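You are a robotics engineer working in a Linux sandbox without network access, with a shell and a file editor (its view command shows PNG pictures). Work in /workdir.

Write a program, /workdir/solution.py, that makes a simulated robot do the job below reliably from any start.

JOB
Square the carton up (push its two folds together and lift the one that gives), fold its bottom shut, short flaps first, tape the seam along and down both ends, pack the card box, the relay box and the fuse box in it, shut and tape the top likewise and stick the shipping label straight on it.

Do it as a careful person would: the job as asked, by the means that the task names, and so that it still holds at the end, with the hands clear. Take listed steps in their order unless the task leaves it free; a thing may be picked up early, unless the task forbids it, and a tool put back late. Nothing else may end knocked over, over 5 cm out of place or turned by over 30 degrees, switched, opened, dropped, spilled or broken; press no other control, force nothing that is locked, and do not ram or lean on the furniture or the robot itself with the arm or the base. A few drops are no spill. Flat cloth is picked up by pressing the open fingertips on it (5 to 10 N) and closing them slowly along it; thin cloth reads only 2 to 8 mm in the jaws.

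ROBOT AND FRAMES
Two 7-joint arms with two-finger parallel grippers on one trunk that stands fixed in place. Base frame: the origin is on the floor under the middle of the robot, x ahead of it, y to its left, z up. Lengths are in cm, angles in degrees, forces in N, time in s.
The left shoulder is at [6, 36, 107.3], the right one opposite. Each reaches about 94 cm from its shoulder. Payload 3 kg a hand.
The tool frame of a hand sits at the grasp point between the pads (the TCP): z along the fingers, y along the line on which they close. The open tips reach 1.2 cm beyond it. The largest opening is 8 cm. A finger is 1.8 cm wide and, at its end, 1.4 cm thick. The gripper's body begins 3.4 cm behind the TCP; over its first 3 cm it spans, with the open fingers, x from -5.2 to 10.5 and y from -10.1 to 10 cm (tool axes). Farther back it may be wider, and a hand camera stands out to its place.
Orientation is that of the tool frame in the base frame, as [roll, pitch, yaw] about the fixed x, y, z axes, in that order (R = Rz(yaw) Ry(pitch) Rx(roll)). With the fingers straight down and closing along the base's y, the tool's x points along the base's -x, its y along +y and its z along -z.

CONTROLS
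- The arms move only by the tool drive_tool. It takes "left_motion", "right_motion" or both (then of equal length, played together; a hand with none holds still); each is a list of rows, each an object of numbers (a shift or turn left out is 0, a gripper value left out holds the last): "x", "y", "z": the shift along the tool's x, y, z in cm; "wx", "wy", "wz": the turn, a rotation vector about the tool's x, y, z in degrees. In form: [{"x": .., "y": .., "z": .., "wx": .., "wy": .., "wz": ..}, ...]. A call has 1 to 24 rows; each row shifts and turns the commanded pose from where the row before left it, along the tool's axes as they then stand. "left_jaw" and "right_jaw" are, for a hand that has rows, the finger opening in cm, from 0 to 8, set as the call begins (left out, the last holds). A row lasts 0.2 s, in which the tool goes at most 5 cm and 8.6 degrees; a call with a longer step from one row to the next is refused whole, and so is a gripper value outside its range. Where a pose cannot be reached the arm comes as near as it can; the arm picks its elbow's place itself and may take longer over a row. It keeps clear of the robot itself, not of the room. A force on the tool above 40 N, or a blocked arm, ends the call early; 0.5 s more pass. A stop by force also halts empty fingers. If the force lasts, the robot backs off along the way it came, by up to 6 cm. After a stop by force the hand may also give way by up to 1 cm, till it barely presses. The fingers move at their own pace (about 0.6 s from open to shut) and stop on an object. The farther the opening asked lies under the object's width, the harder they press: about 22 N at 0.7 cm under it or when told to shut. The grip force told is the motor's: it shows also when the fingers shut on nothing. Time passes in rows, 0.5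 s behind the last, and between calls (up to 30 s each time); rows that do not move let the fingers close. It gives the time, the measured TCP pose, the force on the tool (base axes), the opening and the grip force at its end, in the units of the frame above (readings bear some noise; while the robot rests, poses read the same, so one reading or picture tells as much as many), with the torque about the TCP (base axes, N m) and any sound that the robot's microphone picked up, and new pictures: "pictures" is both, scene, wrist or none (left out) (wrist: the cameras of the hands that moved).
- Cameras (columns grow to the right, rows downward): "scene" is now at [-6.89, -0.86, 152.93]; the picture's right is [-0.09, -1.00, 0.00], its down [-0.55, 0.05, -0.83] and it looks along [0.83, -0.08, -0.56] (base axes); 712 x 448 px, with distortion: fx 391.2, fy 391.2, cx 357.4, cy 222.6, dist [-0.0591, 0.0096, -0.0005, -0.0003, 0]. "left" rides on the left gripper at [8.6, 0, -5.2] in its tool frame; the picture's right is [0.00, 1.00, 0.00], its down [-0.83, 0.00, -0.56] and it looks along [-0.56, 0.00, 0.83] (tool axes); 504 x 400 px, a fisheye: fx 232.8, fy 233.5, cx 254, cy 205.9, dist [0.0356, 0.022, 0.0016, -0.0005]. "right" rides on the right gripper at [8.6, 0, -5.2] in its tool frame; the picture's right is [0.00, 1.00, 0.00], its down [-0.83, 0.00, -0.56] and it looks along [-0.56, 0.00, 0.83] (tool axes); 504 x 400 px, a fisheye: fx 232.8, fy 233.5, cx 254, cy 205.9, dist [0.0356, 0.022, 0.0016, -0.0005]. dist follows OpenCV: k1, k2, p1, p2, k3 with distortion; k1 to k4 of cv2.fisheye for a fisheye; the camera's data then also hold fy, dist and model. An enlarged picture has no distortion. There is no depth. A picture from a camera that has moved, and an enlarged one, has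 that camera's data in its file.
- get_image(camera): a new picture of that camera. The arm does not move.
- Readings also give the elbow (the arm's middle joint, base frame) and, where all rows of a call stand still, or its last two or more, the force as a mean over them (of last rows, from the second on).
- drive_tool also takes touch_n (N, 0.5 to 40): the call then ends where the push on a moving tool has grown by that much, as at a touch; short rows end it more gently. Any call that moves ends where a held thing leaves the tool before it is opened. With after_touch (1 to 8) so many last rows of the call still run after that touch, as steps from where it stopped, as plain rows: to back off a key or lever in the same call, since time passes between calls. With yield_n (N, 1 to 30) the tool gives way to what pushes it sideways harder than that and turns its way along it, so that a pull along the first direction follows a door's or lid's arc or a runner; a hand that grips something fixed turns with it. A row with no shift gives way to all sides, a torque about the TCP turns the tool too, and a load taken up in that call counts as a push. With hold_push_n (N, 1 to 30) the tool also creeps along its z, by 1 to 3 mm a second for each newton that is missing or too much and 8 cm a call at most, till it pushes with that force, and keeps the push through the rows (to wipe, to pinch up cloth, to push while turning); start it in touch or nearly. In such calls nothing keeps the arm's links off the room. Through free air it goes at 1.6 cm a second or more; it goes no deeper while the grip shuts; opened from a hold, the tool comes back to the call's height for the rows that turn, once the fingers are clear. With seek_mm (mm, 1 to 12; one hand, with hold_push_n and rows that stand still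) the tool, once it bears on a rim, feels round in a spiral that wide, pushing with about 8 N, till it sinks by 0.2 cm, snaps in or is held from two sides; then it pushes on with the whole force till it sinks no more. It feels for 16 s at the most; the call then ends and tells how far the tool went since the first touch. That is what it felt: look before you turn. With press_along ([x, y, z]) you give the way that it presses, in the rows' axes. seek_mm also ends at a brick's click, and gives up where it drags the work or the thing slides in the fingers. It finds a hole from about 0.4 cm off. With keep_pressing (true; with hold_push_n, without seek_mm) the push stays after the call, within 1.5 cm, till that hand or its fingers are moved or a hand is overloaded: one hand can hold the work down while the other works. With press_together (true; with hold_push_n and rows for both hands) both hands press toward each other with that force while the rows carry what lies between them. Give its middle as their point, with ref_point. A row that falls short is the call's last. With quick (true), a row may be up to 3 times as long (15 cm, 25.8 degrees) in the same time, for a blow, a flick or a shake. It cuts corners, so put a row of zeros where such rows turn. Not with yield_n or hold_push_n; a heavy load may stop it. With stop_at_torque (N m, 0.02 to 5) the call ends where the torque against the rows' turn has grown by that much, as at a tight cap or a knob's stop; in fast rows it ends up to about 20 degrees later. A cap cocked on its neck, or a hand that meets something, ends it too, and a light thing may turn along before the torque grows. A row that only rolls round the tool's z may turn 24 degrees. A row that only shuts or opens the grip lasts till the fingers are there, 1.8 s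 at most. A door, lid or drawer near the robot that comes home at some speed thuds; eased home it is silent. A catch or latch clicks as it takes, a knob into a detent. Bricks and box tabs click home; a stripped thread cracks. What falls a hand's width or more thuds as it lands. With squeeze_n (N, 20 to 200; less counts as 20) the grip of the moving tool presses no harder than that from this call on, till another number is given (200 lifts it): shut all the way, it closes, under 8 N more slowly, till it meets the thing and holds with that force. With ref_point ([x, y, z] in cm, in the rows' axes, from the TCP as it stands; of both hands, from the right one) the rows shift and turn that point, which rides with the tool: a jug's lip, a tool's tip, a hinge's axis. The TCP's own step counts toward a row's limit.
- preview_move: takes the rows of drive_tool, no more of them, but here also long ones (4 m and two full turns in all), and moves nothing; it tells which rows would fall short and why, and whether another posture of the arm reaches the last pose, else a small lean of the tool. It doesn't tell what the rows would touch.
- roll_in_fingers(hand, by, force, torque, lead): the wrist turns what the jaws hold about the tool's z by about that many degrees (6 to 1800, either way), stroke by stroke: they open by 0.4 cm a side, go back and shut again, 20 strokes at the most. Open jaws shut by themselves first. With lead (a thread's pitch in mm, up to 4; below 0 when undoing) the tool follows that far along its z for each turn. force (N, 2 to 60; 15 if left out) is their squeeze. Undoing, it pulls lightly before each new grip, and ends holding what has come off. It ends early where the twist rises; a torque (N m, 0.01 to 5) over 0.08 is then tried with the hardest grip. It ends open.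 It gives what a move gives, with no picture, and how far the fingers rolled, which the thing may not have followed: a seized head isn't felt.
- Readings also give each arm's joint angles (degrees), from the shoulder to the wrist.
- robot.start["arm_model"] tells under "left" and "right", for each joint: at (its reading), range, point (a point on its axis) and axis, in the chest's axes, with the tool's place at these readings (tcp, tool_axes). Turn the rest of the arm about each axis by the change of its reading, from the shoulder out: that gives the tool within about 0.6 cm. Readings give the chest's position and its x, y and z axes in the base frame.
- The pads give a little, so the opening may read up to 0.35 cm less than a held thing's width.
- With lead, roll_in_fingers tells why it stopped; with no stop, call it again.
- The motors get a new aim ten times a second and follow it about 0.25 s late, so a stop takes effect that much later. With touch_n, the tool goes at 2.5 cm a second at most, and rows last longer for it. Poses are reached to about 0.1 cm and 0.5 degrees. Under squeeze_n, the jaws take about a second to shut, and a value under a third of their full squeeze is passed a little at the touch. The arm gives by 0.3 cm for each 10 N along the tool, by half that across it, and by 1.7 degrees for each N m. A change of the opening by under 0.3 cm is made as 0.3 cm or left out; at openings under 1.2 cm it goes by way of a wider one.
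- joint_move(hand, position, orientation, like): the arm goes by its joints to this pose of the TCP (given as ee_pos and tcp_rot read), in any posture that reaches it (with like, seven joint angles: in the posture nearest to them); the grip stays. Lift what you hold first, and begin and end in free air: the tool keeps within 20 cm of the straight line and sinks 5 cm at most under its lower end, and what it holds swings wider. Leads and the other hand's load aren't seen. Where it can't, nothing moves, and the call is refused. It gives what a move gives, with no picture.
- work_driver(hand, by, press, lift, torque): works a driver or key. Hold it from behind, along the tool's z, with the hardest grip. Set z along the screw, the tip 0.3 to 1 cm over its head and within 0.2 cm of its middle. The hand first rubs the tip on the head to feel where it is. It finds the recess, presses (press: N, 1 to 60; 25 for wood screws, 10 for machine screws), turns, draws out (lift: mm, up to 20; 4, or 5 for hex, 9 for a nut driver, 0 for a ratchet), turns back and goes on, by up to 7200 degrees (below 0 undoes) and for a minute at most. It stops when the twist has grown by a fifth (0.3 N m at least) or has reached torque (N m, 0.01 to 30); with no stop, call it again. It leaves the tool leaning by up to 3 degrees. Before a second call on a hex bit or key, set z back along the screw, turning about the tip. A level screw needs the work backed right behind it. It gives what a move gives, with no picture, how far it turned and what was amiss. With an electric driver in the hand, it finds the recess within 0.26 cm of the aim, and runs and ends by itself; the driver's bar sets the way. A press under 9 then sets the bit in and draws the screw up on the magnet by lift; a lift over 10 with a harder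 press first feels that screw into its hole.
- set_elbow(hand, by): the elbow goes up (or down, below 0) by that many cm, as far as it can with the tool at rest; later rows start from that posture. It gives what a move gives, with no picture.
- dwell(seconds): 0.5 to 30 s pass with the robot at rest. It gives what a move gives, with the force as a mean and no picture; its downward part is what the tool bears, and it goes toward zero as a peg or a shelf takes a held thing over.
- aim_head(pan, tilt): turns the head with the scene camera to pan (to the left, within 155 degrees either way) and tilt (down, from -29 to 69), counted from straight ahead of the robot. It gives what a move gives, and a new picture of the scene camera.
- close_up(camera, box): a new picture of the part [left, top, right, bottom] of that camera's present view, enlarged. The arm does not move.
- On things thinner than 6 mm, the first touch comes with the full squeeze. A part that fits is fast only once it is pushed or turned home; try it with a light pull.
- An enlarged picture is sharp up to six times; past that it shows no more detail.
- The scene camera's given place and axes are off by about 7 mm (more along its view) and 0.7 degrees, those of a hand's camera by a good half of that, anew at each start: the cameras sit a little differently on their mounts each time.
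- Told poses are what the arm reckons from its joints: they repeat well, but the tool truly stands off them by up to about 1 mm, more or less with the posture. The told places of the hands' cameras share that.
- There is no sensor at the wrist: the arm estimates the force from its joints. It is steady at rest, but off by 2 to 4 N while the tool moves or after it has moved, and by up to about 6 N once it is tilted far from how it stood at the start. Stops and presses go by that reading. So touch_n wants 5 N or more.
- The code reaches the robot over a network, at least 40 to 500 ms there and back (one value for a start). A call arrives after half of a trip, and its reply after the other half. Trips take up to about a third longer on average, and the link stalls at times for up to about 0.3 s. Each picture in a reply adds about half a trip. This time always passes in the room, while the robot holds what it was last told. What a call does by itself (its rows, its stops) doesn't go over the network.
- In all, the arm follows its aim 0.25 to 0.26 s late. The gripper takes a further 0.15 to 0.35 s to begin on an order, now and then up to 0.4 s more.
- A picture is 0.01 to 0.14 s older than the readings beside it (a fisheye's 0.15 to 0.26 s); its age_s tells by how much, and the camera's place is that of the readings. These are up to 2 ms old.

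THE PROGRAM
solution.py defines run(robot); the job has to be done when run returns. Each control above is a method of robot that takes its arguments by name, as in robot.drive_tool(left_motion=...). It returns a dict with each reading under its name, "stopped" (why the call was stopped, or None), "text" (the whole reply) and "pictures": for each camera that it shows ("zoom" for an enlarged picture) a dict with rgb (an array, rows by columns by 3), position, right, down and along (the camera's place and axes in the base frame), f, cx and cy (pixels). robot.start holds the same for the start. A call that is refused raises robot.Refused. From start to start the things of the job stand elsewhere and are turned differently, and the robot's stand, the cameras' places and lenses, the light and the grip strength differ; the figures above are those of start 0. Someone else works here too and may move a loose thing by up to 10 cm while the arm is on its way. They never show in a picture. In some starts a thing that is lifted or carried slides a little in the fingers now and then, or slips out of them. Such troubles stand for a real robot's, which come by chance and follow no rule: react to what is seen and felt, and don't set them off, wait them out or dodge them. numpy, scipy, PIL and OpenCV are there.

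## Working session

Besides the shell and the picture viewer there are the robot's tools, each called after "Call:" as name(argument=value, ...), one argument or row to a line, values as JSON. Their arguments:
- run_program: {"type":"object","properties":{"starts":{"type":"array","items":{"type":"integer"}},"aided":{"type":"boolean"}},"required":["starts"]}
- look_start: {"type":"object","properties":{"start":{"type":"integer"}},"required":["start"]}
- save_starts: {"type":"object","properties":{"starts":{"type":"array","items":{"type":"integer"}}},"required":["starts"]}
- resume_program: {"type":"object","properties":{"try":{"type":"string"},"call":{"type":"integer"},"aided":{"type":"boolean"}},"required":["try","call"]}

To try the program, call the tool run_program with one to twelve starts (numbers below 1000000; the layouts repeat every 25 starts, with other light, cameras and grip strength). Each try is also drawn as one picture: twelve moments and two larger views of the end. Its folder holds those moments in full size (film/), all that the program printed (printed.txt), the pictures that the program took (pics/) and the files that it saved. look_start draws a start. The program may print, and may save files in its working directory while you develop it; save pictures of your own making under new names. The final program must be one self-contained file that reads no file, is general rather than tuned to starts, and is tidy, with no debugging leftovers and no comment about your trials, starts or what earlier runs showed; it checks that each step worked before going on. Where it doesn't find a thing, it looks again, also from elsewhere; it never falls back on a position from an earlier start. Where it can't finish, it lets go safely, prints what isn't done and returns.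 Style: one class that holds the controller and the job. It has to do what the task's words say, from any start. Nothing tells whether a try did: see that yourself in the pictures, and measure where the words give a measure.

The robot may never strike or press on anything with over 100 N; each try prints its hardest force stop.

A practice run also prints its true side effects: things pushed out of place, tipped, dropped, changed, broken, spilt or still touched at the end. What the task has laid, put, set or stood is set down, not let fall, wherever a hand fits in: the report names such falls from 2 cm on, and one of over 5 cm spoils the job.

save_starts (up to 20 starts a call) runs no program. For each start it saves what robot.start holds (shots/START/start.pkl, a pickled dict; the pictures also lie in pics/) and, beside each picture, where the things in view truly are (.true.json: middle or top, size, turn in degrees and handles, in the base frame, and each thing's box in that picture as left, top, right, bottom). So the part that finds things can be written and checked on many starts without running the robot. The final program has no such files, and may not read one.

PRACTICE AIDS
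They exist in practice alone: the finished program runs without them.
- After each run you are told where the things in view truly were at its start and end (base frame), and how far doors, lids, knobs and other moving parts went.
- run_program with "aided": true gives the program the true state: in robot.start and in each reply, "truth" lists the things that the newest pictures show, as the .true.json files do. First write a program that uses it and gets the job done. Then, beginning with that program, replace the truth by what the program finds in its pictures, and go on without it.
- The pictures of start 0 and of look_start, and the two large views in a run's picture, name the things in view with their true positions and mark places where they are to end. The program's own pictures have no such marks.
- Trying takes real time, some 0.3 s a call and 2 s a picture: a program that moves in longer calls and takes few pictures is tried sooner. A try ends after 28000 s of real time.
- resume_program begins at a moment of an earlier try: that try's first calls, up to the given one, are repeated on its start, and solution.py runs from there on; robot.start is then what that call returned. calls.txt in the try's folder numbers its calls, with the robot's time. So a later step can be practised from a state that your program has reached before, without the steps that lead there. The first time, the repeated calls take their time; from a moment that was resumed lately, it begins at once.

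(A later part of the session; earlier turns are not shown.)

```bash
cd /workdir && wc -l src/*.py && cat src/a_head.py src/b_geo.py
```

```text
   42 src/a_head.py
  308 src/b_geo.py
  165 src/c_vis.py
  279 src/d_ctl.py
  108 src/e_box.py
  118 src/f_erect.py
   37 src/g_fold.py
   80 src/h_tape.py
  111 src/i_pack.py
   61 src/j_label.py
   19 src/z_run.py
 1328 total
"""Erects, packs, tapes and labels a carton with two arms.

Lengths are in cm, angles in degrees and forces in N, all in the robot's base frame.
Every thing is modelled as a set of cuboids. The same models serve to find the things
by their outlines in the pictures and to keep the hands clear of them.
"""
import itertools
import math

import cv2
import numpy as np
from scipy.optimize import least_squares
from scipy.spatial.transform import Rotation

LEFT, RIGHT = 'left', 'right'
HANDS = (LEFT, RIGHT)
SIDE = {LEFT: 1, RIGHT: -1}
TABLE = 74.0
UP = np.array([0.0, 0.0, 1.0])
DOWN = np.diag([-1.0, 1.0, -1.0])       # tool axes: fingers down, camera toward the robot
TIP = 1.2                               # from the tool's centre to the fingertips

# The carton: half its inner length, width and wall height, its board and its flaps.
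HALF_L, HALF_W, HALF_H, BOARD, FLAP = 12.0, 8.5, 5.05, 0.35, 8.6
BOTTOM_RIM, TOP_RIM = TABLE + 18.7, TABLE + 10.3    # its upper hinges when it is upside down, and upright
BOXES = {'card box': (15.0, 5.4, 3.6), 'relay box': (10.5, 4.8, 2.8), 'fuse box': (8.5, 4.2, 3.2)}
LEG = 5.3                               # how far the tape runs down an end wall
LABEL, FEEDER = (11.4, 7.6), (11.8, 12.0, 7.5)

# The tape gun, in its own axes: from the handle to the roller, toward the roll, and up.
GUN_Z = TABLE + 2.9
ROLL, ROLLER, HANDLE = np.array([3.68, 1.05, 0]), np.array([14.15, -5.05, 0]), np.array([-4.0, -1.7, 0.2])

# Where the hands wait and look from (x, y, z, yaw), and where each thing is looked for (x, y, yaws).
PARK = {LEFT: (42, 52, 110, 0), RIGHT: (42, -60, 110, 0)}
LOOKOUTS = {RIGHT: ((66, -40, 106, 0), (70, -36, 102, 90), (76, -30, 106, 170)),
            LEFT: ((66, 0, 106, 0), (66, -4, 100, -90), (70, -4, 106, -170))}
ZONES = {'carton': ((56, 88), (-45, -2), range(-40, 41, 5)), 'label': ((70, 102), (-16, 26), range(-60, 61, 10)),
         'gun': ((64, 100), (-88, -42), range(-50, 61, 10)), 'fuse box': ((55, 100), (-22, 42), range(0, 180, 10)),
         'relay box': ((55, 100), (-22, 42), range(0, 180, 10)), 'card box': ((55, 100), (-22, 42), range(0, 360, 10))}


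# ---------------------------------------------------------------- geometry

def vec(*values):
    return np.array(values, float)


def unit(v):
    return v / np.linalg.norm(v, axis=-1, keepdims=True)


def sin(angle):
    return math.sin(math.radians(angle))


def cos(angle):
    return math.cos(math.radians(angle))


def rx(a):
    return np.array([[1, 0, 0], [0, cos(a), -sin(a)], [0, sin(a), cos(a)]])


def ry(a):
    return np.array([[cos(a), 0, sin(a)], [0, 1, 0], [-sin(a), 0, cos(a)]])


def rz(a):
    return np.array([[cos(a), -sin(a), 0], [sin(a), cos(a), 0], [0, 0, 1]])


def wrap(angle, period=360):
    return (angle + period / 2) % period - period / 2


def turn_between(a, b):
    """Rotation vector, in degrees and in a's axes, that turns axes a into axes b."""
    return Rotation.from_matrix(a.T @ b).as_rotvec(degrees=True)


def turned(axes, turn):
    return axes @ Rotation.from_rotvec(turn, degrees=True).as_matrix()


def cuboid(centre, half, axes=np.eye(3)):
    """A cuboid as the 3 x 4 map of the cube from -1 to 1."""
    return np.column_stack([axes * half, centre])


def disc(centre, radius, half_height, slabs=8):
    half = (radius * cos(90 / slabs), radius * sin(90 / slabs), half_height)
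    return [cuboid(centre, half, rz(180 * i / slabs)) for i in range(slabs)]


def placed(parts, position, axes):
    parts = axes @ np.array(parts)
    parts[:, :, 3] += position
    return parts


def grown(parts, margin):
    return parts * (1 + margin * vec(1, 1, 1, 0) / np.linalg.norm(parts, axis=1, keepdims=True))


def on_table(parts, pose, z=TABLE):
    return placed(parts, vec(pose[0], pose[1], z), rz(pose[2]))


def within(frame, pose):
    """A hand's pose in the base frame, given one in a frame (x, y, yaw) that lies on the floor."""
    return vec(frame[0], frame[1], 0) + rz(frame[2]) @ pose[0], rz(frame[2]) @ pose[1]


def moved(frame, x=0.0, y=0.0, yaw=0.0):
    return vec(*within(frame, (vec(x, y, 0), DOWN))[0][:2], frame[2] + yaw)


def raised(pose, by):
    return pose[0] + by * UP, pose[1]


def between(a, b, share):
    return a[0] + share * (b[0] - a[0]), turned(a[1], share * turn_between(a[1], b[1]))


def gap(parts, others):
    """The least distance between two sets of cuboids, or a little less; below 0 where they overlap."""
    a, b = (np.swapaxes(p, 2, 3) for p in np.broadcast_arrays(parts[:, None], others[None]))
    edges = np.concatenate([a[:, :, :3], b[:, :, :3]], 2)
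    crossed = np.cross(a[:, :, :3, None], b[:, :, None, :3]).reshape(*a.shape[:2], 9, 3)
    ways = np.swapaxes(unit(np.concatenate([edges, crossed], 2) + 1e-9), 2, 3)
    return (abs((a - b)[:, :, 3:] @ ways) - abs(edges @ ways).sum(2, keepdims=True)).max(3).min()


def pierced(parts, eye, points):
    """Whether the line of sight to each point passes through one of the cuboids."""
    hit = np.zeros(len(points), bool)
    for part in parts:
        inverse = np.linalg.inv(part[:, :3])
        start, way = inverse @ (eye - part[:, 3]), (points - eye) @ inverse.T + 1e-12
        a, b = (-1 - start) / way, (1 - start) / way
        hit |= np.maximum(np.minimum(a, b).max(1), 0) < np.maximum(a, b).min(1)
    return hit


def edge_points(parts, spacing):
    """Points along all edges: their cuboid's number, their place on the cube and their edge's axis."""
    number, place, axis = [], [], []
    for i, part in enumerate(parts):
        for k in range(3):
            count = int(2 * np.linalg.norm(part[:, k]) / spacing + 0.5)
            along = (2 * np.arange(count) + 1) / max(count, 1) - 1
            for a, b in itertools.product((-1, 1), repeat=2):
                place.append(np.roll(np.column_stack([along, along * 0 + a, along * 0 + b]), k, 1))
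                number += [i] * count
                axis += [k] * count
    place = np.vstack(place)
    return np.array(number), np.column_stack([place, np.ones(len(place))]), np.array(axis)


def points_of(parts, number, place):
    return np.einsum('nij,nj->ni', parts[number], place)


def skeleton(parts):
    return points_of(parts, *edge_points(parts, 0.7)[:2])


# ---------------------------------------------------------------- models

def carton_parts(corner=90.0, upper=(0, 0, 0, 0), lower=(0, 0, 0, 0)):
    """Walls and flaps round the middle of a carton whose length lies along x.

    corner is the angle between its walls. The flaps are listed right, far, left, near;
    their angles count inward from straight.
    """
    along, across = vec(HALF_L, 0, 0), HALF_W * vec(cos(corner), sin(corner), 0)
    parts = []
    for i, (middle, half) in enumerate(((-across, along), (along, across), (across, -along), (-along, -across))):
        width = np.linalg.norm(half)
        axes = rz(math.degrees(math.atan2(half[1], half[0])))
        middle = middle - axes[:, 1] * BOARD / 2
        hinge = HALF_H - BOARD * (i % 2)
        parts.append(cuboid(middle, (width, BOARD / 2, hinge), axes))
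        for way, angle in ((1, upper[i]), (-1, lower[i])):
            flap = axes @ rx(-way * angle)
            centre = middle + way * (hinge * UP + FLAP / 2 * flap[:, 2])
            parts.append(cuboid(centre, (width - BOARD, BOARD / 2, FLAP / 2), flap))
    return np.array(parts)


def lying_carton(pose, corner):
    """The carton on its side. pose is that of the wall it lies on."""
    middle = vec(0, -HALF_W * cos(corner), BOARD + HALF_W * sin(corner))
    return on_table(placed(carton_parts(corner), middle, rz(-90) @ rx(90)), pose)


def standing_carton(pose, rim, corner, flaps):
    """The carton with its upper hinges at the height rim: on its shut bottom, or on its open top flaps."""
    lower = 90 if rim == TOP_RIM else 0
    return on_table(carton_parts(corner, flaps, [lower] * 4), pose, rim - HALF_H)


def box_parts(name, pose):
    size = vec(*BOXES[name])
    return on_table([cuboid(size[2] / 2 * UP, size / 2)], pose)


def sheet_parts(size, pose, z):
    return on_table([cuboid(0 * UP, (size[0] / 2, size[1] / 2, 0.02))], pose, z)


def feeder_parts(label_pose):
    size = vec(*FEEDER)
    feeder = on_table([cuboid((2.6, 0, size[2] / 2 - 0.1), size / 2)], label_pose)
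    return np.vstack([feeder, sheet_parts(LABEL, label_pose, TABLE + size[2])])


def red_gun_parts(pose):
    return on_table([cuboid((-8.73, -1.69, -0.11), (6.38, 0.94, 1.52))] + disc(ROLL + 2.4 * UP, 3.7, 0.05), pose, GUN_Z)


def gun_parts(pose):
    parts = [cuboid((-9.2, -1.7, 0), (6.15, 1.1, 1.5)), cuboid((11, -3.7, 0), (4.3, 2.6, 2.9))]
    return on_table(parts + disc(ROLL, 5.4, 2.6, 4), pose, GUN_Z)


def shapes_of(name, pose):
    """The parts by which a loose thing is recognised, each with its colour."""
    if name == 'card box':
        return [(box_parts(name, pose), 'black'), (sheet_parts((3.7, 3.2), moved(pose, 5), TABLE + 3.6), 'white')]
    if name == 'relay box':
        return [(sheet_parts(BOXES[name], pose, TABLE + BOXES[name][2]), 'white')]
    if name == 'fuse box':
        return [(box_parts(name, pose), 'yellow')]
    if name == 'label':
        return [(sheet_parts(LABEL, pose, TABLE + FEEDER[2]), 'white')]
    return [(red_gun_parts(pose), 'red')]


def hand_parts(pose, opening):
    parts = [cuboid((0, 0, -7.55), (2.2, 10.1, 3.95)), cuboid((-4.1, 0, -6.55), (1.1, 1.6, 1.85)),
             cuboid((9.15, 0, -6.8), (1.65, 1.3, 1.7)), cuboid((0, 0, -17), (4.2, 4.2, 5.7)),
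             cuboid((0, 6.5, -14.3), (2, 2.3, 2.7))]
    for side in (1, -1):
        parts += [cuboid((0, side * (opening / 2 + 0.7), 0), (0.9, 0.7, TIP)),
                  cuboid((0, side * (opening / 2 + 1.1), -2.6), (1.0, 1.1, 1.0))]
    return placed(parts, *pose)


# ---------------------------------------------------------------- poses of the hands

def leaning(hand, tilt):
    """Tool axes with the jaws along x, the camera outward and the fingertips leading inward by tilt."""
    return rx(-SIDE[hand] * tilt) @ rz(-SIDE[hand] * 90) @ DOWN


def tip_at(point, axes, edge=0.0):
    """The pose that puts the fingertips at the point; edge is along their width."""
    return point - axes @ vec(edge, 0, TIP), axes


def at_fold(hand, x, inward, z, tilt=8.0):
    """The fingertips' leading edge at the flat carton's fold, in the carton's frame."""
    fold = HALF_L if hand == LEFT else -HALF_L - 2 * HALF_W
    return tip_at(vec(x, fold - SIDE[hand] * inward, z), leaning(hand, tilt), -0.9)


def beside(hand, x, y, z, tilt):
    """The fingertips y out from the seam on the hand's own side, in the carton's frame."""
    return tip_at(vec(x, SIDE[hand] * y, z), leaning(hand, tilt))


def on_flap(hand, rim, angle, tilt, x, radius):
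    """The fingertips on the outside of a long flap that is folded in by the angle."""
    out = BOARD / 2 + 0.9 * abs(cos(angle + tilt))
    y = HALF_W + BOARD / 2 - radius * sin(angle) + out * cos(angle)
    return beside(hand, x, y, rim + radius * cos(angle) + out * sin(angle), tilt)


def sideways(hand, middle, roll, half, droop=0.0):
    """The fingertips against a wall that is half away from middle. At roll 0 the camera is on top."""
    side, droop = SIDE[hand], droop * cos(roll)
    axes = ry(roll) @ rx(side * 90) @ rz(side * 90) @ ry(-droop)
    return tip_at(middle + vec(0, side * (half + 0.9 * abs(sin(droop))), 0), axes)


def box_grasps(name, firm):
    """Grasps of a box in its own frame, from the plainest on. Those that aren't firm may be askew or at its very end."""
    length, _, height = BOXES[name]
    options = itertools.product((0, 1, -1, 2, -2, 3, -3), (0, 16, -16, 30, -30, 42), (0, 180), (0, 30, -30))
    for shift, pitch, flip, skew in sorted(options, key=lambda o: abs(o[0]) + abs(o[1]) / 12 + abs(o[3])):
        along = shift * (length / 2 - 1.5) / 3
        if not firm or (abs(along) < 4.5 and not skew):
            yield vec(along, 0, TABLE + height - 0.7), rz(flip + skew) @ DOWN @ ry(pitch)


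def on_handle(along=HANDLE[0]):
    """The grasp of the lying gun, in its frame on the floor."""
    return vec(along, HANDLE[1], GUN_Z + HANDLE[2]), ry(-19) @ DOWN


def taping(x, z, lean, twist=0.0, slid=0.0):
    """The pose that holds the gun's roller on the seam at x and z, with the handle leaning toward the robot.

    twist turns the hand alone, which presses the roller toward the robot; slid is how far the gun hangs low.
    """
    gun = ry(-lean) @ rx(90) @ rz(-90)
    return vec(x, 0, z) + gun @ (HANDLE - ROLLER - (slid, 0, 0)), ry(twist) @ gun @ ry(-19.7) @ DOWN


def pinching(heading, z, pitch, back=0.0):
    """The left hand's pinch of the label's near left corner, in the label's frame on the floor."""
    corner = vec(0.4 - LABEL[0] / 2, LABEL[1] / 2 - 0.5, z)
    return corner - back * rz(heading)[:, 0], rz(heading) @ ry(90 + pitch) @ rz(-90)


def from_shoulder(hand, place):
    return place - vec(6, 36 * SIDE[hand], 107.3)


def bearing(hand, place):
    x, y, _ = from_shoulder(hand, place)
    return math.degrees(math.atan2(y, x))


def wrist_angle(hand, pose):
    """About what the last joint reads when the fingers point down in this pose."""
    yaw = math.degrees(math.atan2(-pose[1][0, 1], pose[1][1, 1]))
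    return wrap(SIDE[hand] * (yaw - bearing(hand, pose[0])) + 45) - 45


def usual_posture(hand, pose):
    """Joint angles that leave the joints free to go on from the pose, with the fingers down or for the label."""
    if pose[1][2, 2] > -0.6:
        return 10, 50, 15, 90, 120, 20, -55
    return -SIDE[hand] * bearing(hand, pose[0]), 0, 0, 115, 0, 60, wrist_angle(hand, pose)


def stretch(hand, pose):
    """How far the arm's wrist is from its shoulder, as a share of what is comfortable."""
    x, y, z = from_shoulder(hand, pose[0]) @ pose[1]
    return math.hypot(math.hypot(x, y) - 8.8, z - 20.7) / 70.3


def reachable(hand, pose):
    return stretch(hand, pose) < 1 and -204 < wrist_angle(hand, pose) < 100
```

```bash
cd /workdir && cat src/c_vis.py src/d_ctl.py
```

```text
# ---------------------------------------------------------------- vision

def ramp(x, low, high):
    return np.clip((x - low) / (high - low), 0, 1)


def likeness(rgb, colour):
    """How much each pixel has the named colour, from 0 to 1. The table's grey is (1, 1, 1) in rgb."""
    r, g, b = np.moveaxis(rgb, -1, 0)
    light, warm, red = (r + g + b) / 3, (r - b) / (r + b + 0.15), (r - g) / (r + g + 0.15)
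    if colour == 'brown':
        return ramp(warm, 0.02, 0.21)
    if colour == 'black':
        return ramp(np.log(b + 0.01), 0, -1.0) * np.maximum(ramp(red, 0.09, 0.06), ramp(r, 0.5, 0.4))
    if colour == 'white':
        return ramp(light, 1.0, 1.8)
    if colour == 'yellow':
        return ramp(warm - 2.2 * np.maximum(red, 0), 0.02, 0.3)
    if colour == 'orange':
        return ramp(red, 0.02, 0.17)
    return ramp(red - 0.4 * np.maximum(warm, 0), 0.02, 0.2)


def eye_of(view, mounts):
    """The camera's place and axes, corrected by what is known of its mounting error."""
    error = mounts[view['camera']]
    return view['position'] + view['axes'] @ error[:3], turned(view['axes'], error[3:])


def pixels(view, mounts, points):
    eye, axes = eye_of(view, mounts)
    x, y, z = np.moveaxis((points - eye) @ axes, -1, 0)
    k = view.get('dist')
    if view.get('model') == 'fisheye':
        r = np.hypot(x, y) + 1e-9
        t = np.arctan2(r, z)
        gain = t * (1 + k[0] * t ** 2 + k[1] * t ** 4 + k[2] * t ** 6 + k[3] * t ** 8) / r
        a, b = x * gain, y * gain
    else:
        a, b = x / np.maximum(z, 1e-3), y / np.maximum(z, 1e-3)
        if k is not None:
            r2 = np.minimum(a * a + b * b, 3)
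            gain = 1 + k[0] * r2 + k[1] * r2 ** 2 + k[4] * r2 ** 3
            a, b = (a * gain + 2 * k[2] * a * b + k[3] * (r2 + 2 * a * a),
                    b * gain + 2 * k[3] * a * b + k[2] * (r2 + 2 * b * b))
    return view['f'] * a + view['cx'], view.get('fy', view['f']) * b + view['cy']


def colours_at(view, mounts, points):
    """The picture's colours at a two-dimensional array of points; NaN where it doesn't show them."""
    u, v = (np.float32(np.clip(c, -9, 9999)) for c in pixels(view, mounts, points))
    return cv2.remap(view['image'], u, v, cv2.INTER_LINEAR, borderValue=(np.nan,) * 3)


def floor_plan(corner, counts, step):
    x, y = np.indices(counts) * step
    return np.dstack([corner[0] + x, corner[1] + y, x * 0 + TABLE])


def table_grey(view, mounts, cast=None):
    """The table's colour in a picture; cast is that colour in an earlier one of the same camera."""
    rgb = colours_at(view, mounts, floor_plan((57, -80), (57, 154), 0.7)).reshape(-1, 3)
    rgb = rgb[rgb.sum(1) > 120]
    grey, slack = (np.ones(3), 0.16) if cast is None else (cast, 0.07)
    for _ in range(4):
        r, g, b = (rgb / grey).T
        near = abs(r - b) < slack * (r + b)
        if slack < 0.1:
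            near &= abs(np.log(g + 1e-3)) < 0.45
        if near.sum() < 30:
            break
        grey, slack = np.median(rgb[near], 0), 0.07
    return grey


def search(view, mounts, shapes, zone, yaws, hidden=()):
    """Roughly, the pose (x, y, yaw) within zone at which the outlines of shapes(pose) best hold their colours."""
    eye, step, rim = eye_of(view, mounts)[0], 0.4, 3
    pose, score = vec(np.mean(zone[0]), np.mean(zone[1]), 0), -1
    cube = np.array([(*corner, 1) for corner in itertools.product((-1, 1), repeat=3)]).T
    for _ in range(3):
        matches = 0
        for i, (_, colour) in enumerate(shapes(pose)):
            rays = np.array([np.moveaxis(shapes(vec(*pose[:2], yaw))[i][0] @ cube, 1, 2) for yaw in yaws]) - eye
            shadows = (eye + rays * (TABLE - eye[2]) / rays[..., 2:])[..., :2] - pose[:2]
            low = shadows.min((0, 1, 2)) - (rim + 1) * step
            size = np.int32((shadows.max((0, 1, 2)) - low) / step) + rim + 2
            plan = floor_plan(np.array(zone)[:, 0] + low, np.int32(np.ptp(zone, axis=1) / step) + size, step)
            seen = np.float32(np.nan_to_num(likeness(colours_at(view, mounts, plan), colour), nan=0.1))
            seen[pierced(hidden, eye, plan.reshape(-1, 3)).reshape(seen.shape)] = 0.1
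            patterns = []
            for shadow in np.int32((shadows - low)[..., ::-1] / step * 16):
                inside = np.zeros(size, np.uint8)
                for corners in shadow:
                    cv2.fillConvexPoly(inside, cv2.convexHull(corners), 1, shift=4)
                ring = cv2.dilate(inside, np.ones((3, 3), np.uint8), iterations=rim) - inside
                patterns.append(np.float32(inside / inside.sum() - ring / ring.sum()))
            matches = matches + np.array([cv2.matchTemplate(seen, p, cv2.TM_CCORR) for p in patterns])
        turn, row, column = np.unravel_index(matches.argmax(), matches.shape)
        pose, score = vec(zone[0][0] + row * step, zone[1][0] + column * step, yaws[turn]), matches.max() / (i + 1)
    return pose, score


def outline(view, mounts, parts, colour, reach, hidden=()):
    """Looks for the colour's edge within reach of the parts' outline.

    Returns the outline's points where it is found (as cuboid number and place), the normals
    of the planes of sight through the edge in the camera's axes, and how many points were tried.
    """
    eye, axes = eye_of(view, mounts)
    number, place, axis = edge_points(parts, 0.5)
    points, tangent = points_of(parts, number, place), parts[number, :, axis]
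    normal = unit(np.cross(tangent, points - eye))
    ahead, behind = (pierced(parts, eye, points + side * 0.01 * normal) for side in (1, -1))
    normal[ahead] *= -1
    keep = (ahead != behind) & ~pierced(parts, eye, points + 0.8 * normal) & ~pierced(hidden, eye, points)
    number, place, points, tangent, normal = (a[keep] for a in (number, place, points, tangent, normal))
    if not keep.any():
        return number, place, normal, 0
    pixel = np.linalg.norm(points - eye, axis=1).mean() / view['f']
    step, flank = max(pixel / 2, reach / 16), 6
    count = int(reach / step) + 2
    offsets = step * (np.arange(2 * (count + flank)) - count - flank + 0.5)
    profile = likeness(colours_at(view, mounts, points[:, None] + normal[:, None] * offsets[:, None]), colour)
    shown = np.isfinite(profile).all(1)
    total = np.pad(np.cumsum(np.nan_to_num(profile), 1), ((0, 0), (1, 0)))
    drop = (2 * total[:, flank:-flank] - total[:, :-2 * flank] - total[:, 2 * flank:]) / flank
    best = drop.argmax(1)
    a, b, c = (drop[np.arange(len(best)), np.clip(best + i, 0, 2 * count)] for i in (-1, 0, 1))
    found = shown & (b > 0.2) & (best > 0) & (best < 2 * count)
    offset = step * (best - count + 0.5 * (a - c) / np.minimum(a - 2 * b + c, -1e-6))
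    planes = unit(np.cross(tangent, points + normal * offset[:, None] - eye)) @ axes
    return number[found], place[found], planes[found], shown.sum()


def refine(views, mounts, shapes, start, slack, reaches, hidden=()):
    """Fits numbers to the outlines in the views.

    shapes(numbers) gives a list of (parts, colour); mounts may be a function of the numbers too.
    slack is how far each number may be from its start. Returns the numbers and the share of the
    outline that agrees with the pictures.
    """
    mounts_of = mounts if callable(mounts) else lambda _: mounts
    start, slack = np.array(start, float), np.array(slack, float)
    numbers, share = start, 0.0
    for reach in reaches:
        edges = [(view, i, outline(view, mounts_of(numbers), parts, colour, reach, hidden))
                 for view in views for i, (parts, colour) in enumerate(shapes(numbers))]

        def misses(trial):
            models, rows = shapes(trial), []
            for view, i, (number, place, planes, _) in edges:
                eye, axes = eye_of(view, mounts_of(trial))
                rows.append(((points_of(models[i][0], number, place) - eye) @ axes * planes).sum(1))
            return np.concatenate(rows)

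        def costs(trial):
            miss = misses(trial) / (0.25 * reach)
            return np.concatenate([0.5 * np.sign(miss) * np.sqrt(np.log1p(miss ** 2)), (trial - start) / slack])

        numbers = least_squares(costs, numbers, x_scale=slack, max_nfev=12, ftol=1e-3).x
        share = (abs(misses(numbers)) < 0.25).sum() / max(sum(edge[2][3] for edge in edges), 30)
    return numbers, share



# ---------------------------------------------------------------- the robot at work

class Packer:
    """Drives the two arms through the job. A step that goes wrong raises RuntimeError."""

    def __init__(self, robot):
        self.robot, self.reading, self.heard = robot, robot.start, ''
        self.aim = {hand: self.pose(hand) for hand in HANDS}
        self.mounts = {camera: np.zeros(6) for camera in (LEFT, RIGHT, 'scene')}
        self.grey, self.head = {}, None
        self.things = {}                # x, y and yaw of what stands on the table
        self.rim = None                 # the height of the carton's upper hinges, once it stands
        self.angles = vec(2, 0, 0, 0, 0)    # the angle between its walls, and those of its upper flaps
        self.front = self.left_edge = self.bench = None

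    # ------------------------------------------------------------ moving

    def pose(self, hand):
        turn = Rotation.from_euler('xyz', self.reading[hand + '_tcp_rot'], degrees=True)
        return vec(*self.reading[hand + '_ee_pos']), turn.as_matrix()

    def force(self, hand):
        return vec(*self.reading[hand + '_ft_force'])

    def moment(self, hand):
        return vec(*self.reading[hand + '_moment'])

    def opening(self, hand):
        return self.reading[hand + '_grip_width']

    def call(self, control, **arguments):
        reply = getattr(self.robot, control)(**arguments)
        if 'left_ee_pos' in reply:
            self.reading = reply
        self.heard += ' '.join(line for line in reply['text'].split('\n') if 'heard:' in line)
        return reply

    def move(self, ways, frame=(0, 0, 0), step=4.0, turn=8.0, jaws=None, touch=None):
        """Takes the hands together through their lists of poses, which are given in frame.

        With touch, a push of that size ends the move. Returns whether the move came to its end.
        """
        tracks = {hand: [self.aim[hand]] for hand in ways}
        for goals in zip(*ways.values()):
            legs = {hand: (tracks[hand][-1], within(frame, goal)) for hand, goal in zip(ways, goals)}
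            count = int(max(max(np.linalg.norm(a[0] - b[0]) / step, np.linalg.norm(turn_between(a[1], b[1])) / turn)
                            for a, b in legs.values())) + 1
            for hand, (a, b) in legs.items():
                tracks[hand] += [between(a, b, (i + 1) / count) for i in range(count)]
        for first in range(0, len(tracks[hand]) - 1, 24):
            arguments = {} if touch is None else {'touch_n': touch}
            for hand, track in tracks.items():
                part = track[first:first + 25]
                rows = [map(float, (*(b[0] - a[0]) @ a[1], *turn_between(a[1], b[1]))) for a, b in zip(part, part[1:])]
                arguments[hand + '_motion'] = [dict(zip(('x', 'y', 'z', 'wx', 'wy', 'wz'), row)) for row in rows]
                if jaws is not None:
                    arguments[hand + '_jaw'] = float(jaws)
                self.aim[hand] = part[-1]
            stopped = self.call('drive_tool', **arguments)['stopped']
            for hand in tracks:
                lag = np.linalg.norm(self.aim[hand][0] - self.pose(hand)[0]) - 0.06 * np.linalg.norm(self.force(hand))
                if stopped or lag > 0.5 or f'{hand} hand out of reach' in self.reading['text']:
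                    self.aim[hand] = self.pose(hand)
                if lag > 3 and not stopped:
                    raise RuntimeError(f'the {hand} hand fell short')
            if stopped and touch is None:
                raise RuntimeError(stopped)
            if stopped:
                return False
        return True

    def together(self, way, **options):
        return self.move({hand: way(hand) for hand in HANDS}, **options)

    def lift(self, hand, by, **options):
        return self.move({hand: [raised(self.aim[hand], by)]}, **options)

    def grip(self, hand, opening):
        self.move({hand: [self.aim[hand]] * 3}, jaws=opening)

    def aloft(self, hand, pose):
        """The pose lifted clear of all that is on the table, and drawn in as far as the arm's reach needs."""
        ceiling = max(100, skeleton(self.carton(vec(0, 0, 0)))[:, 2].max() + 9)
        place = vec(*pose[0][:2], max(pose[0][2], ceiling))
        while stretch(hand, (place, pose[1])) > 0.98:
            place -= unit(from_shoulder(hand, place) * (1, 1, 0))
        return place, pose[1]

    def reach(self, hand, pose, jaws=None):
        """Goes up, over by the joints into the arm's usual posture, and down to the pose."""
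        up, over = self.aloft(hand, self.aim[hand]), self.aloft(hand, pose)
        if up[0][2] > self.aim[hand][0][2] + 0.5:
            self.move({hand: [up]})
        try:
            self.call('joint_move', hand=hand, position=over[0].tolist(), like=vec(*usual_posture(hand, over)).tolist(),
                      orientation=Rotation.from_matrix(over[1]).as_euler('xyz', degrees=True).tolist())
        except self.robot.Refused:
            self.move({hand: [over]})
        self.aim[hand] = over
        if self.reading['stopped']:
            self.aim[hand] = self.pose(hand)
            raise RuntimeError(self.reading['stopped'])
        if jaws is not None or np.linalg.norm(over[0] - pose[0]) > 0.1:
            self.move({hand: [pose]}, jaws=jaws)

    def visit(self, hand, spot):
        pose = self.aloft(hand, (vec(*spot[:3]), rz(spot[3]) @ DOWN))
        if np.linalg.norm(pose[0] - self.aim[hand][0]) > 1:
            self.reach(hand, pose)

    def park(self, *hands):
        for hand in hands or HANDS:
            self.visit(hand, PARK[hand])

    def press(self, hands, pose, frame, way, force, most):
        """Moves each hand on by pose(hand, depth) till they meet the force along way(hand). Returns that depth."""
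        def pressing():
            return -np.mean([self.force(hand) @ rz(frame[2]) @ way(hand) for hand in hands])

        depth, goal = 0.0, pressing() + force
        while depth < most:
            self.move({hand: [pose(hand, depth)] for hand in hands}, frame, step=0.6)
            if pressing() > goal - 1:
                return depth
            depth += np.clip((goal - pressing()) / 25, 0.1, 0.6)
        raise RuntimeError('the carton is not where it was seen')

    def close_in(self, pose, frame, force, most):
        return self.press(HANDS, pose, frame, lambda hand: vec(0, -SIDE[hand], 0), force, most)

    # ------------------------------------------------------------ looking

    def view(self, picture, camera):
        axes = np.column_stack([picture['right'], picture['down'], picture['along']])
        image = cv2.GaussianBlur(np.float32(picture['rgb']), (0, 0), 0.7)
        if camera in HANDS:     # leave out the lens's dark rim and the fingers
            row, column = np.indices(image.shape[:2])
            image[(np.hypot(column - picture['cx'], row - picture['cy']) > 255) | (row > 262)] = np.nan
        view = dict(picture, camera=camera, axes=Rotation.from_matrix(axes).as_matrix(), image=image)
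        if camera not in self.grey:
            self.grey[camera] = np.float32(table_grey(view, self.mounts))
        image /= self.grey[camera]
        return view

    def look(self, hand):
        self.call('dwell', seconds=0.5)
        return self.view(self.call('get_image', camera=hand)['pictures'][hand], hand)

    def zoom(self, points):
        """An enlarged picture from the head that shows the points."""
        spots = np.column_stack(pixels(self.head, self.mounts, np.array(points, float)))
        box = np.clip([spots.min(0) - 12, spots.max(0) + 12], 0, self.head['rgb'].shape[1::-1])
        return self.view(self.call('close_up', camera='scene', box=[int(b) for b in box.flat])['pictures']['zoom'], 'scene')

    def carton(self, pose):
        """The carton's parts in its present shape. Five angles after x, y and yaw stand for another shape."""
        corner, *flaps = pose[3:] if len(pose) > 3 else self.angles
        return standing_carton(pose, self.rim, corner, flaps) if self.rim else lying_carton(pose, corner)

    def shapes(self, name, pose):
        return [(self.carton(pose), 'brown')] if name == 'carton' else shapes_of(name, pose)

    def bulk(self, *but):
        """The parts of everything on the table but the named things."""
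        models = {'carton': self.carton, 'label': feeder_parts, 'gun': gun_parts}
        parts = [models[name](pose) if name in models else box_parts(name, pose)
                 for name, pose in self.things.items() if name not in but]
        return np.vstack([np.zeros((0, 3, 4)), *parts])

    def settle(self, name, views, guess):
        """Fits a thing's pose to the views, starting from a guess. Returns whether it is there."""
        if name == 'carton' and self.rim:
            guess = (*guess, *self.angles)
        pose, share = refine(views, self.mounts, lambda trial: self.shapes(name, trial), guess,
                             (3, 3, 15, 2, 4, 4, 4, 4)[:len(guess)], (1.5, 0.6, 0.3), self.bulk(name))
        if share > 0.55:
            self.things[name] = pose[:3]
        return share > 0.55

    def locate(self, name, view):
        *zone, yaws = ZONES[name]
        if name == 'carton' and name in self.things:
            yaws = np.add(yaws, self.things[name][2])
        pose, score = search(view, self.mounts, lambda trial: self.shapes(name, trial), zone, yaws, self.bulk(name))
        return score > 0.3 and self.settle(name, [view], pose)

    def find(self, name):
        """Looks for a thing with the head: where it was, then all round. Failing that, the hands look."""
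        self.park()
        if name in self.things:
            view = self.zoom(np.vstack([skeleton(parts) for parts, _ in self.shapes(name, self.things[name])]))
            if self.settle(name, [view], self.things[name]):
                return
        reach = skeleton(self.shapes(name, vec(0, 0, 0))[0][0])
        corners = [reach + (x, y, 0) for x, y in itertools.product(*ZONES[name][:2])]
        if self.locate(name, self.zoom(np.vstack(corners))):
            return
        for hand, spots in LOOKOUTS.items():
            found = any(self.visit(hand, spot) or self.locate(name, self.look(hand)) for spot in spots)
            self.park(hand)
            if found:
                return
        raise RuntimeError(f'the {name} is not to be seen')

    def stayed(self, name, *hands):
        """A last look from the hands before they close in. Returns False if the thing is elsewhere by now."""
        before, aims = self.things[name], dict(self.aim)
        seen = self.settle(name, [self.look(hand) for hand in hands], before)
        if not seen:
            self.find(name)
        shift = self.things[name] - before
        same = np.hypot(*shift[:2]) < 1.2 and abs(wrap(shift[2])) < 6
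        if same and not seen:
            for hand in hands:
                self.reach(hand, aims[hand])
        return same

    def approach(self, name, poses, jaws):
        """Brings the hands to their poses in a thing's frame, anew if it has been moved. Returns that frame."""
        for _ in range(4):
            for hand, pose in poses.items():
                self.reach(hand, within(self.things[name], pose), jaws)
            if self.stayed(name, *poses):
                return self.things[name]
        raise RuntimeError(f'the {name} does not stay in its place')

    def expect(self, *flaps):
        """Checks that each flap has left its old place and shows at its new angle."""
        old, self.angles = self.angles, vec(90, *flaps)
        self.find('carton')
        before, after = self.carton((*self.things['carton'], *old)), self.carton(self.things['carton'])
        view = self.zoom(skeleton(np.vstack([before, after])))
        for parts, others, there in ((before, after, False), (after, before, True)):
            for part in parts:
                points = np.vstack([skeleton(part[None] * (size, size, size, 1)) for size in (0.3, 0.55, 0.8)])
                points = points[~pierced(grown(others, 0.5), eye_of(view, self.mounts)[0], points)]
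                if len(points) > 12:
                    brown = np.nanmean(likeness(colours_at(view, self.mounts, points[None]), 'brown'))
                    if brown < 0.6 if there else brown > 0.9:
                        raise RuntimeError('a flap is not as it should be')

    def calibrate(self):
        """Learns how the cameras sit on their mounts from seven views of the flat carton."""
        def mounts(numbers):
            return dict(self.mounts, left=numbers[:6], right=numbers[6:12])

        self.park()
        self.head = self.view(self.call('aim_head', pan=-14, tilt=42)['pictures']['scene'], 'scene')
        views = []
        for hand, spots in LOOKOUTS.items():
            for spot in spots:
                self.visit(hand, spot)
                views.append(self.look(hand))
            self.park(hand)
        *zone, yaws = ZONES['carton']
        pose, _ = max((search(view, self.mounts, lambda trial: self.shapes('carton', trial), zone, yaws)
                       for view in views[::3]), key=lambda result: result[1])
        numbers, share = refine(views, mounts, lambda trial: self.shapes('carton', trial[12:]),
                                (*np.zeros(12), *pose), (*[0.25] * 12, 5, 5, 10), (2, 0.8, 0.4))
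        flat = self.shapes('carton', numbers[12:])
        head, head_share = refine([self.zoom(skeleton(flat[0][0]))], lambda trial: {'scene': trial}, lambda _: flat,
                                  np.zeros(6), (0.4, 0.4, 0.7, 0.6, 0.6, 0.6), (6, 3, 1, 0.4))
        if min(share, head_share) < 0.85:
            raise RuntimeError('the pictures of the flat carton do not agree')
        self.mounts, self.things['carton'] = dict(mounts(numbers), scene=head), numbers[12:]

    def survey(self):
        """Finds the table's front and left edges and all things, and chooses the place of work."""
        self.calibrate()
        profile = np.nanmedian(colours_at(self.head, self.mounts, floor_plan((49, -12), (140, 350), 0.1))[..., 1], 1)
        self.front = 49 + 0.1 * np.argmax(profile[:-6] - profile[6:])
        profile = np.nanmedian(colours_at(self.head, self.mounts, floor_plan((60, 24), (300, 280), 0.1))[..., 1], 0)
        self.left_edge = 23.3 + 0.1 * np.argmin(profile)
        farther = np.clip(self.front - 54.7, 0, 1.5)
        self.bench = vec(67.5 + farther, -20, -6 - 2.7 * farther)
        for name in list(ZONES)[1:]:
            self.find(name)
```

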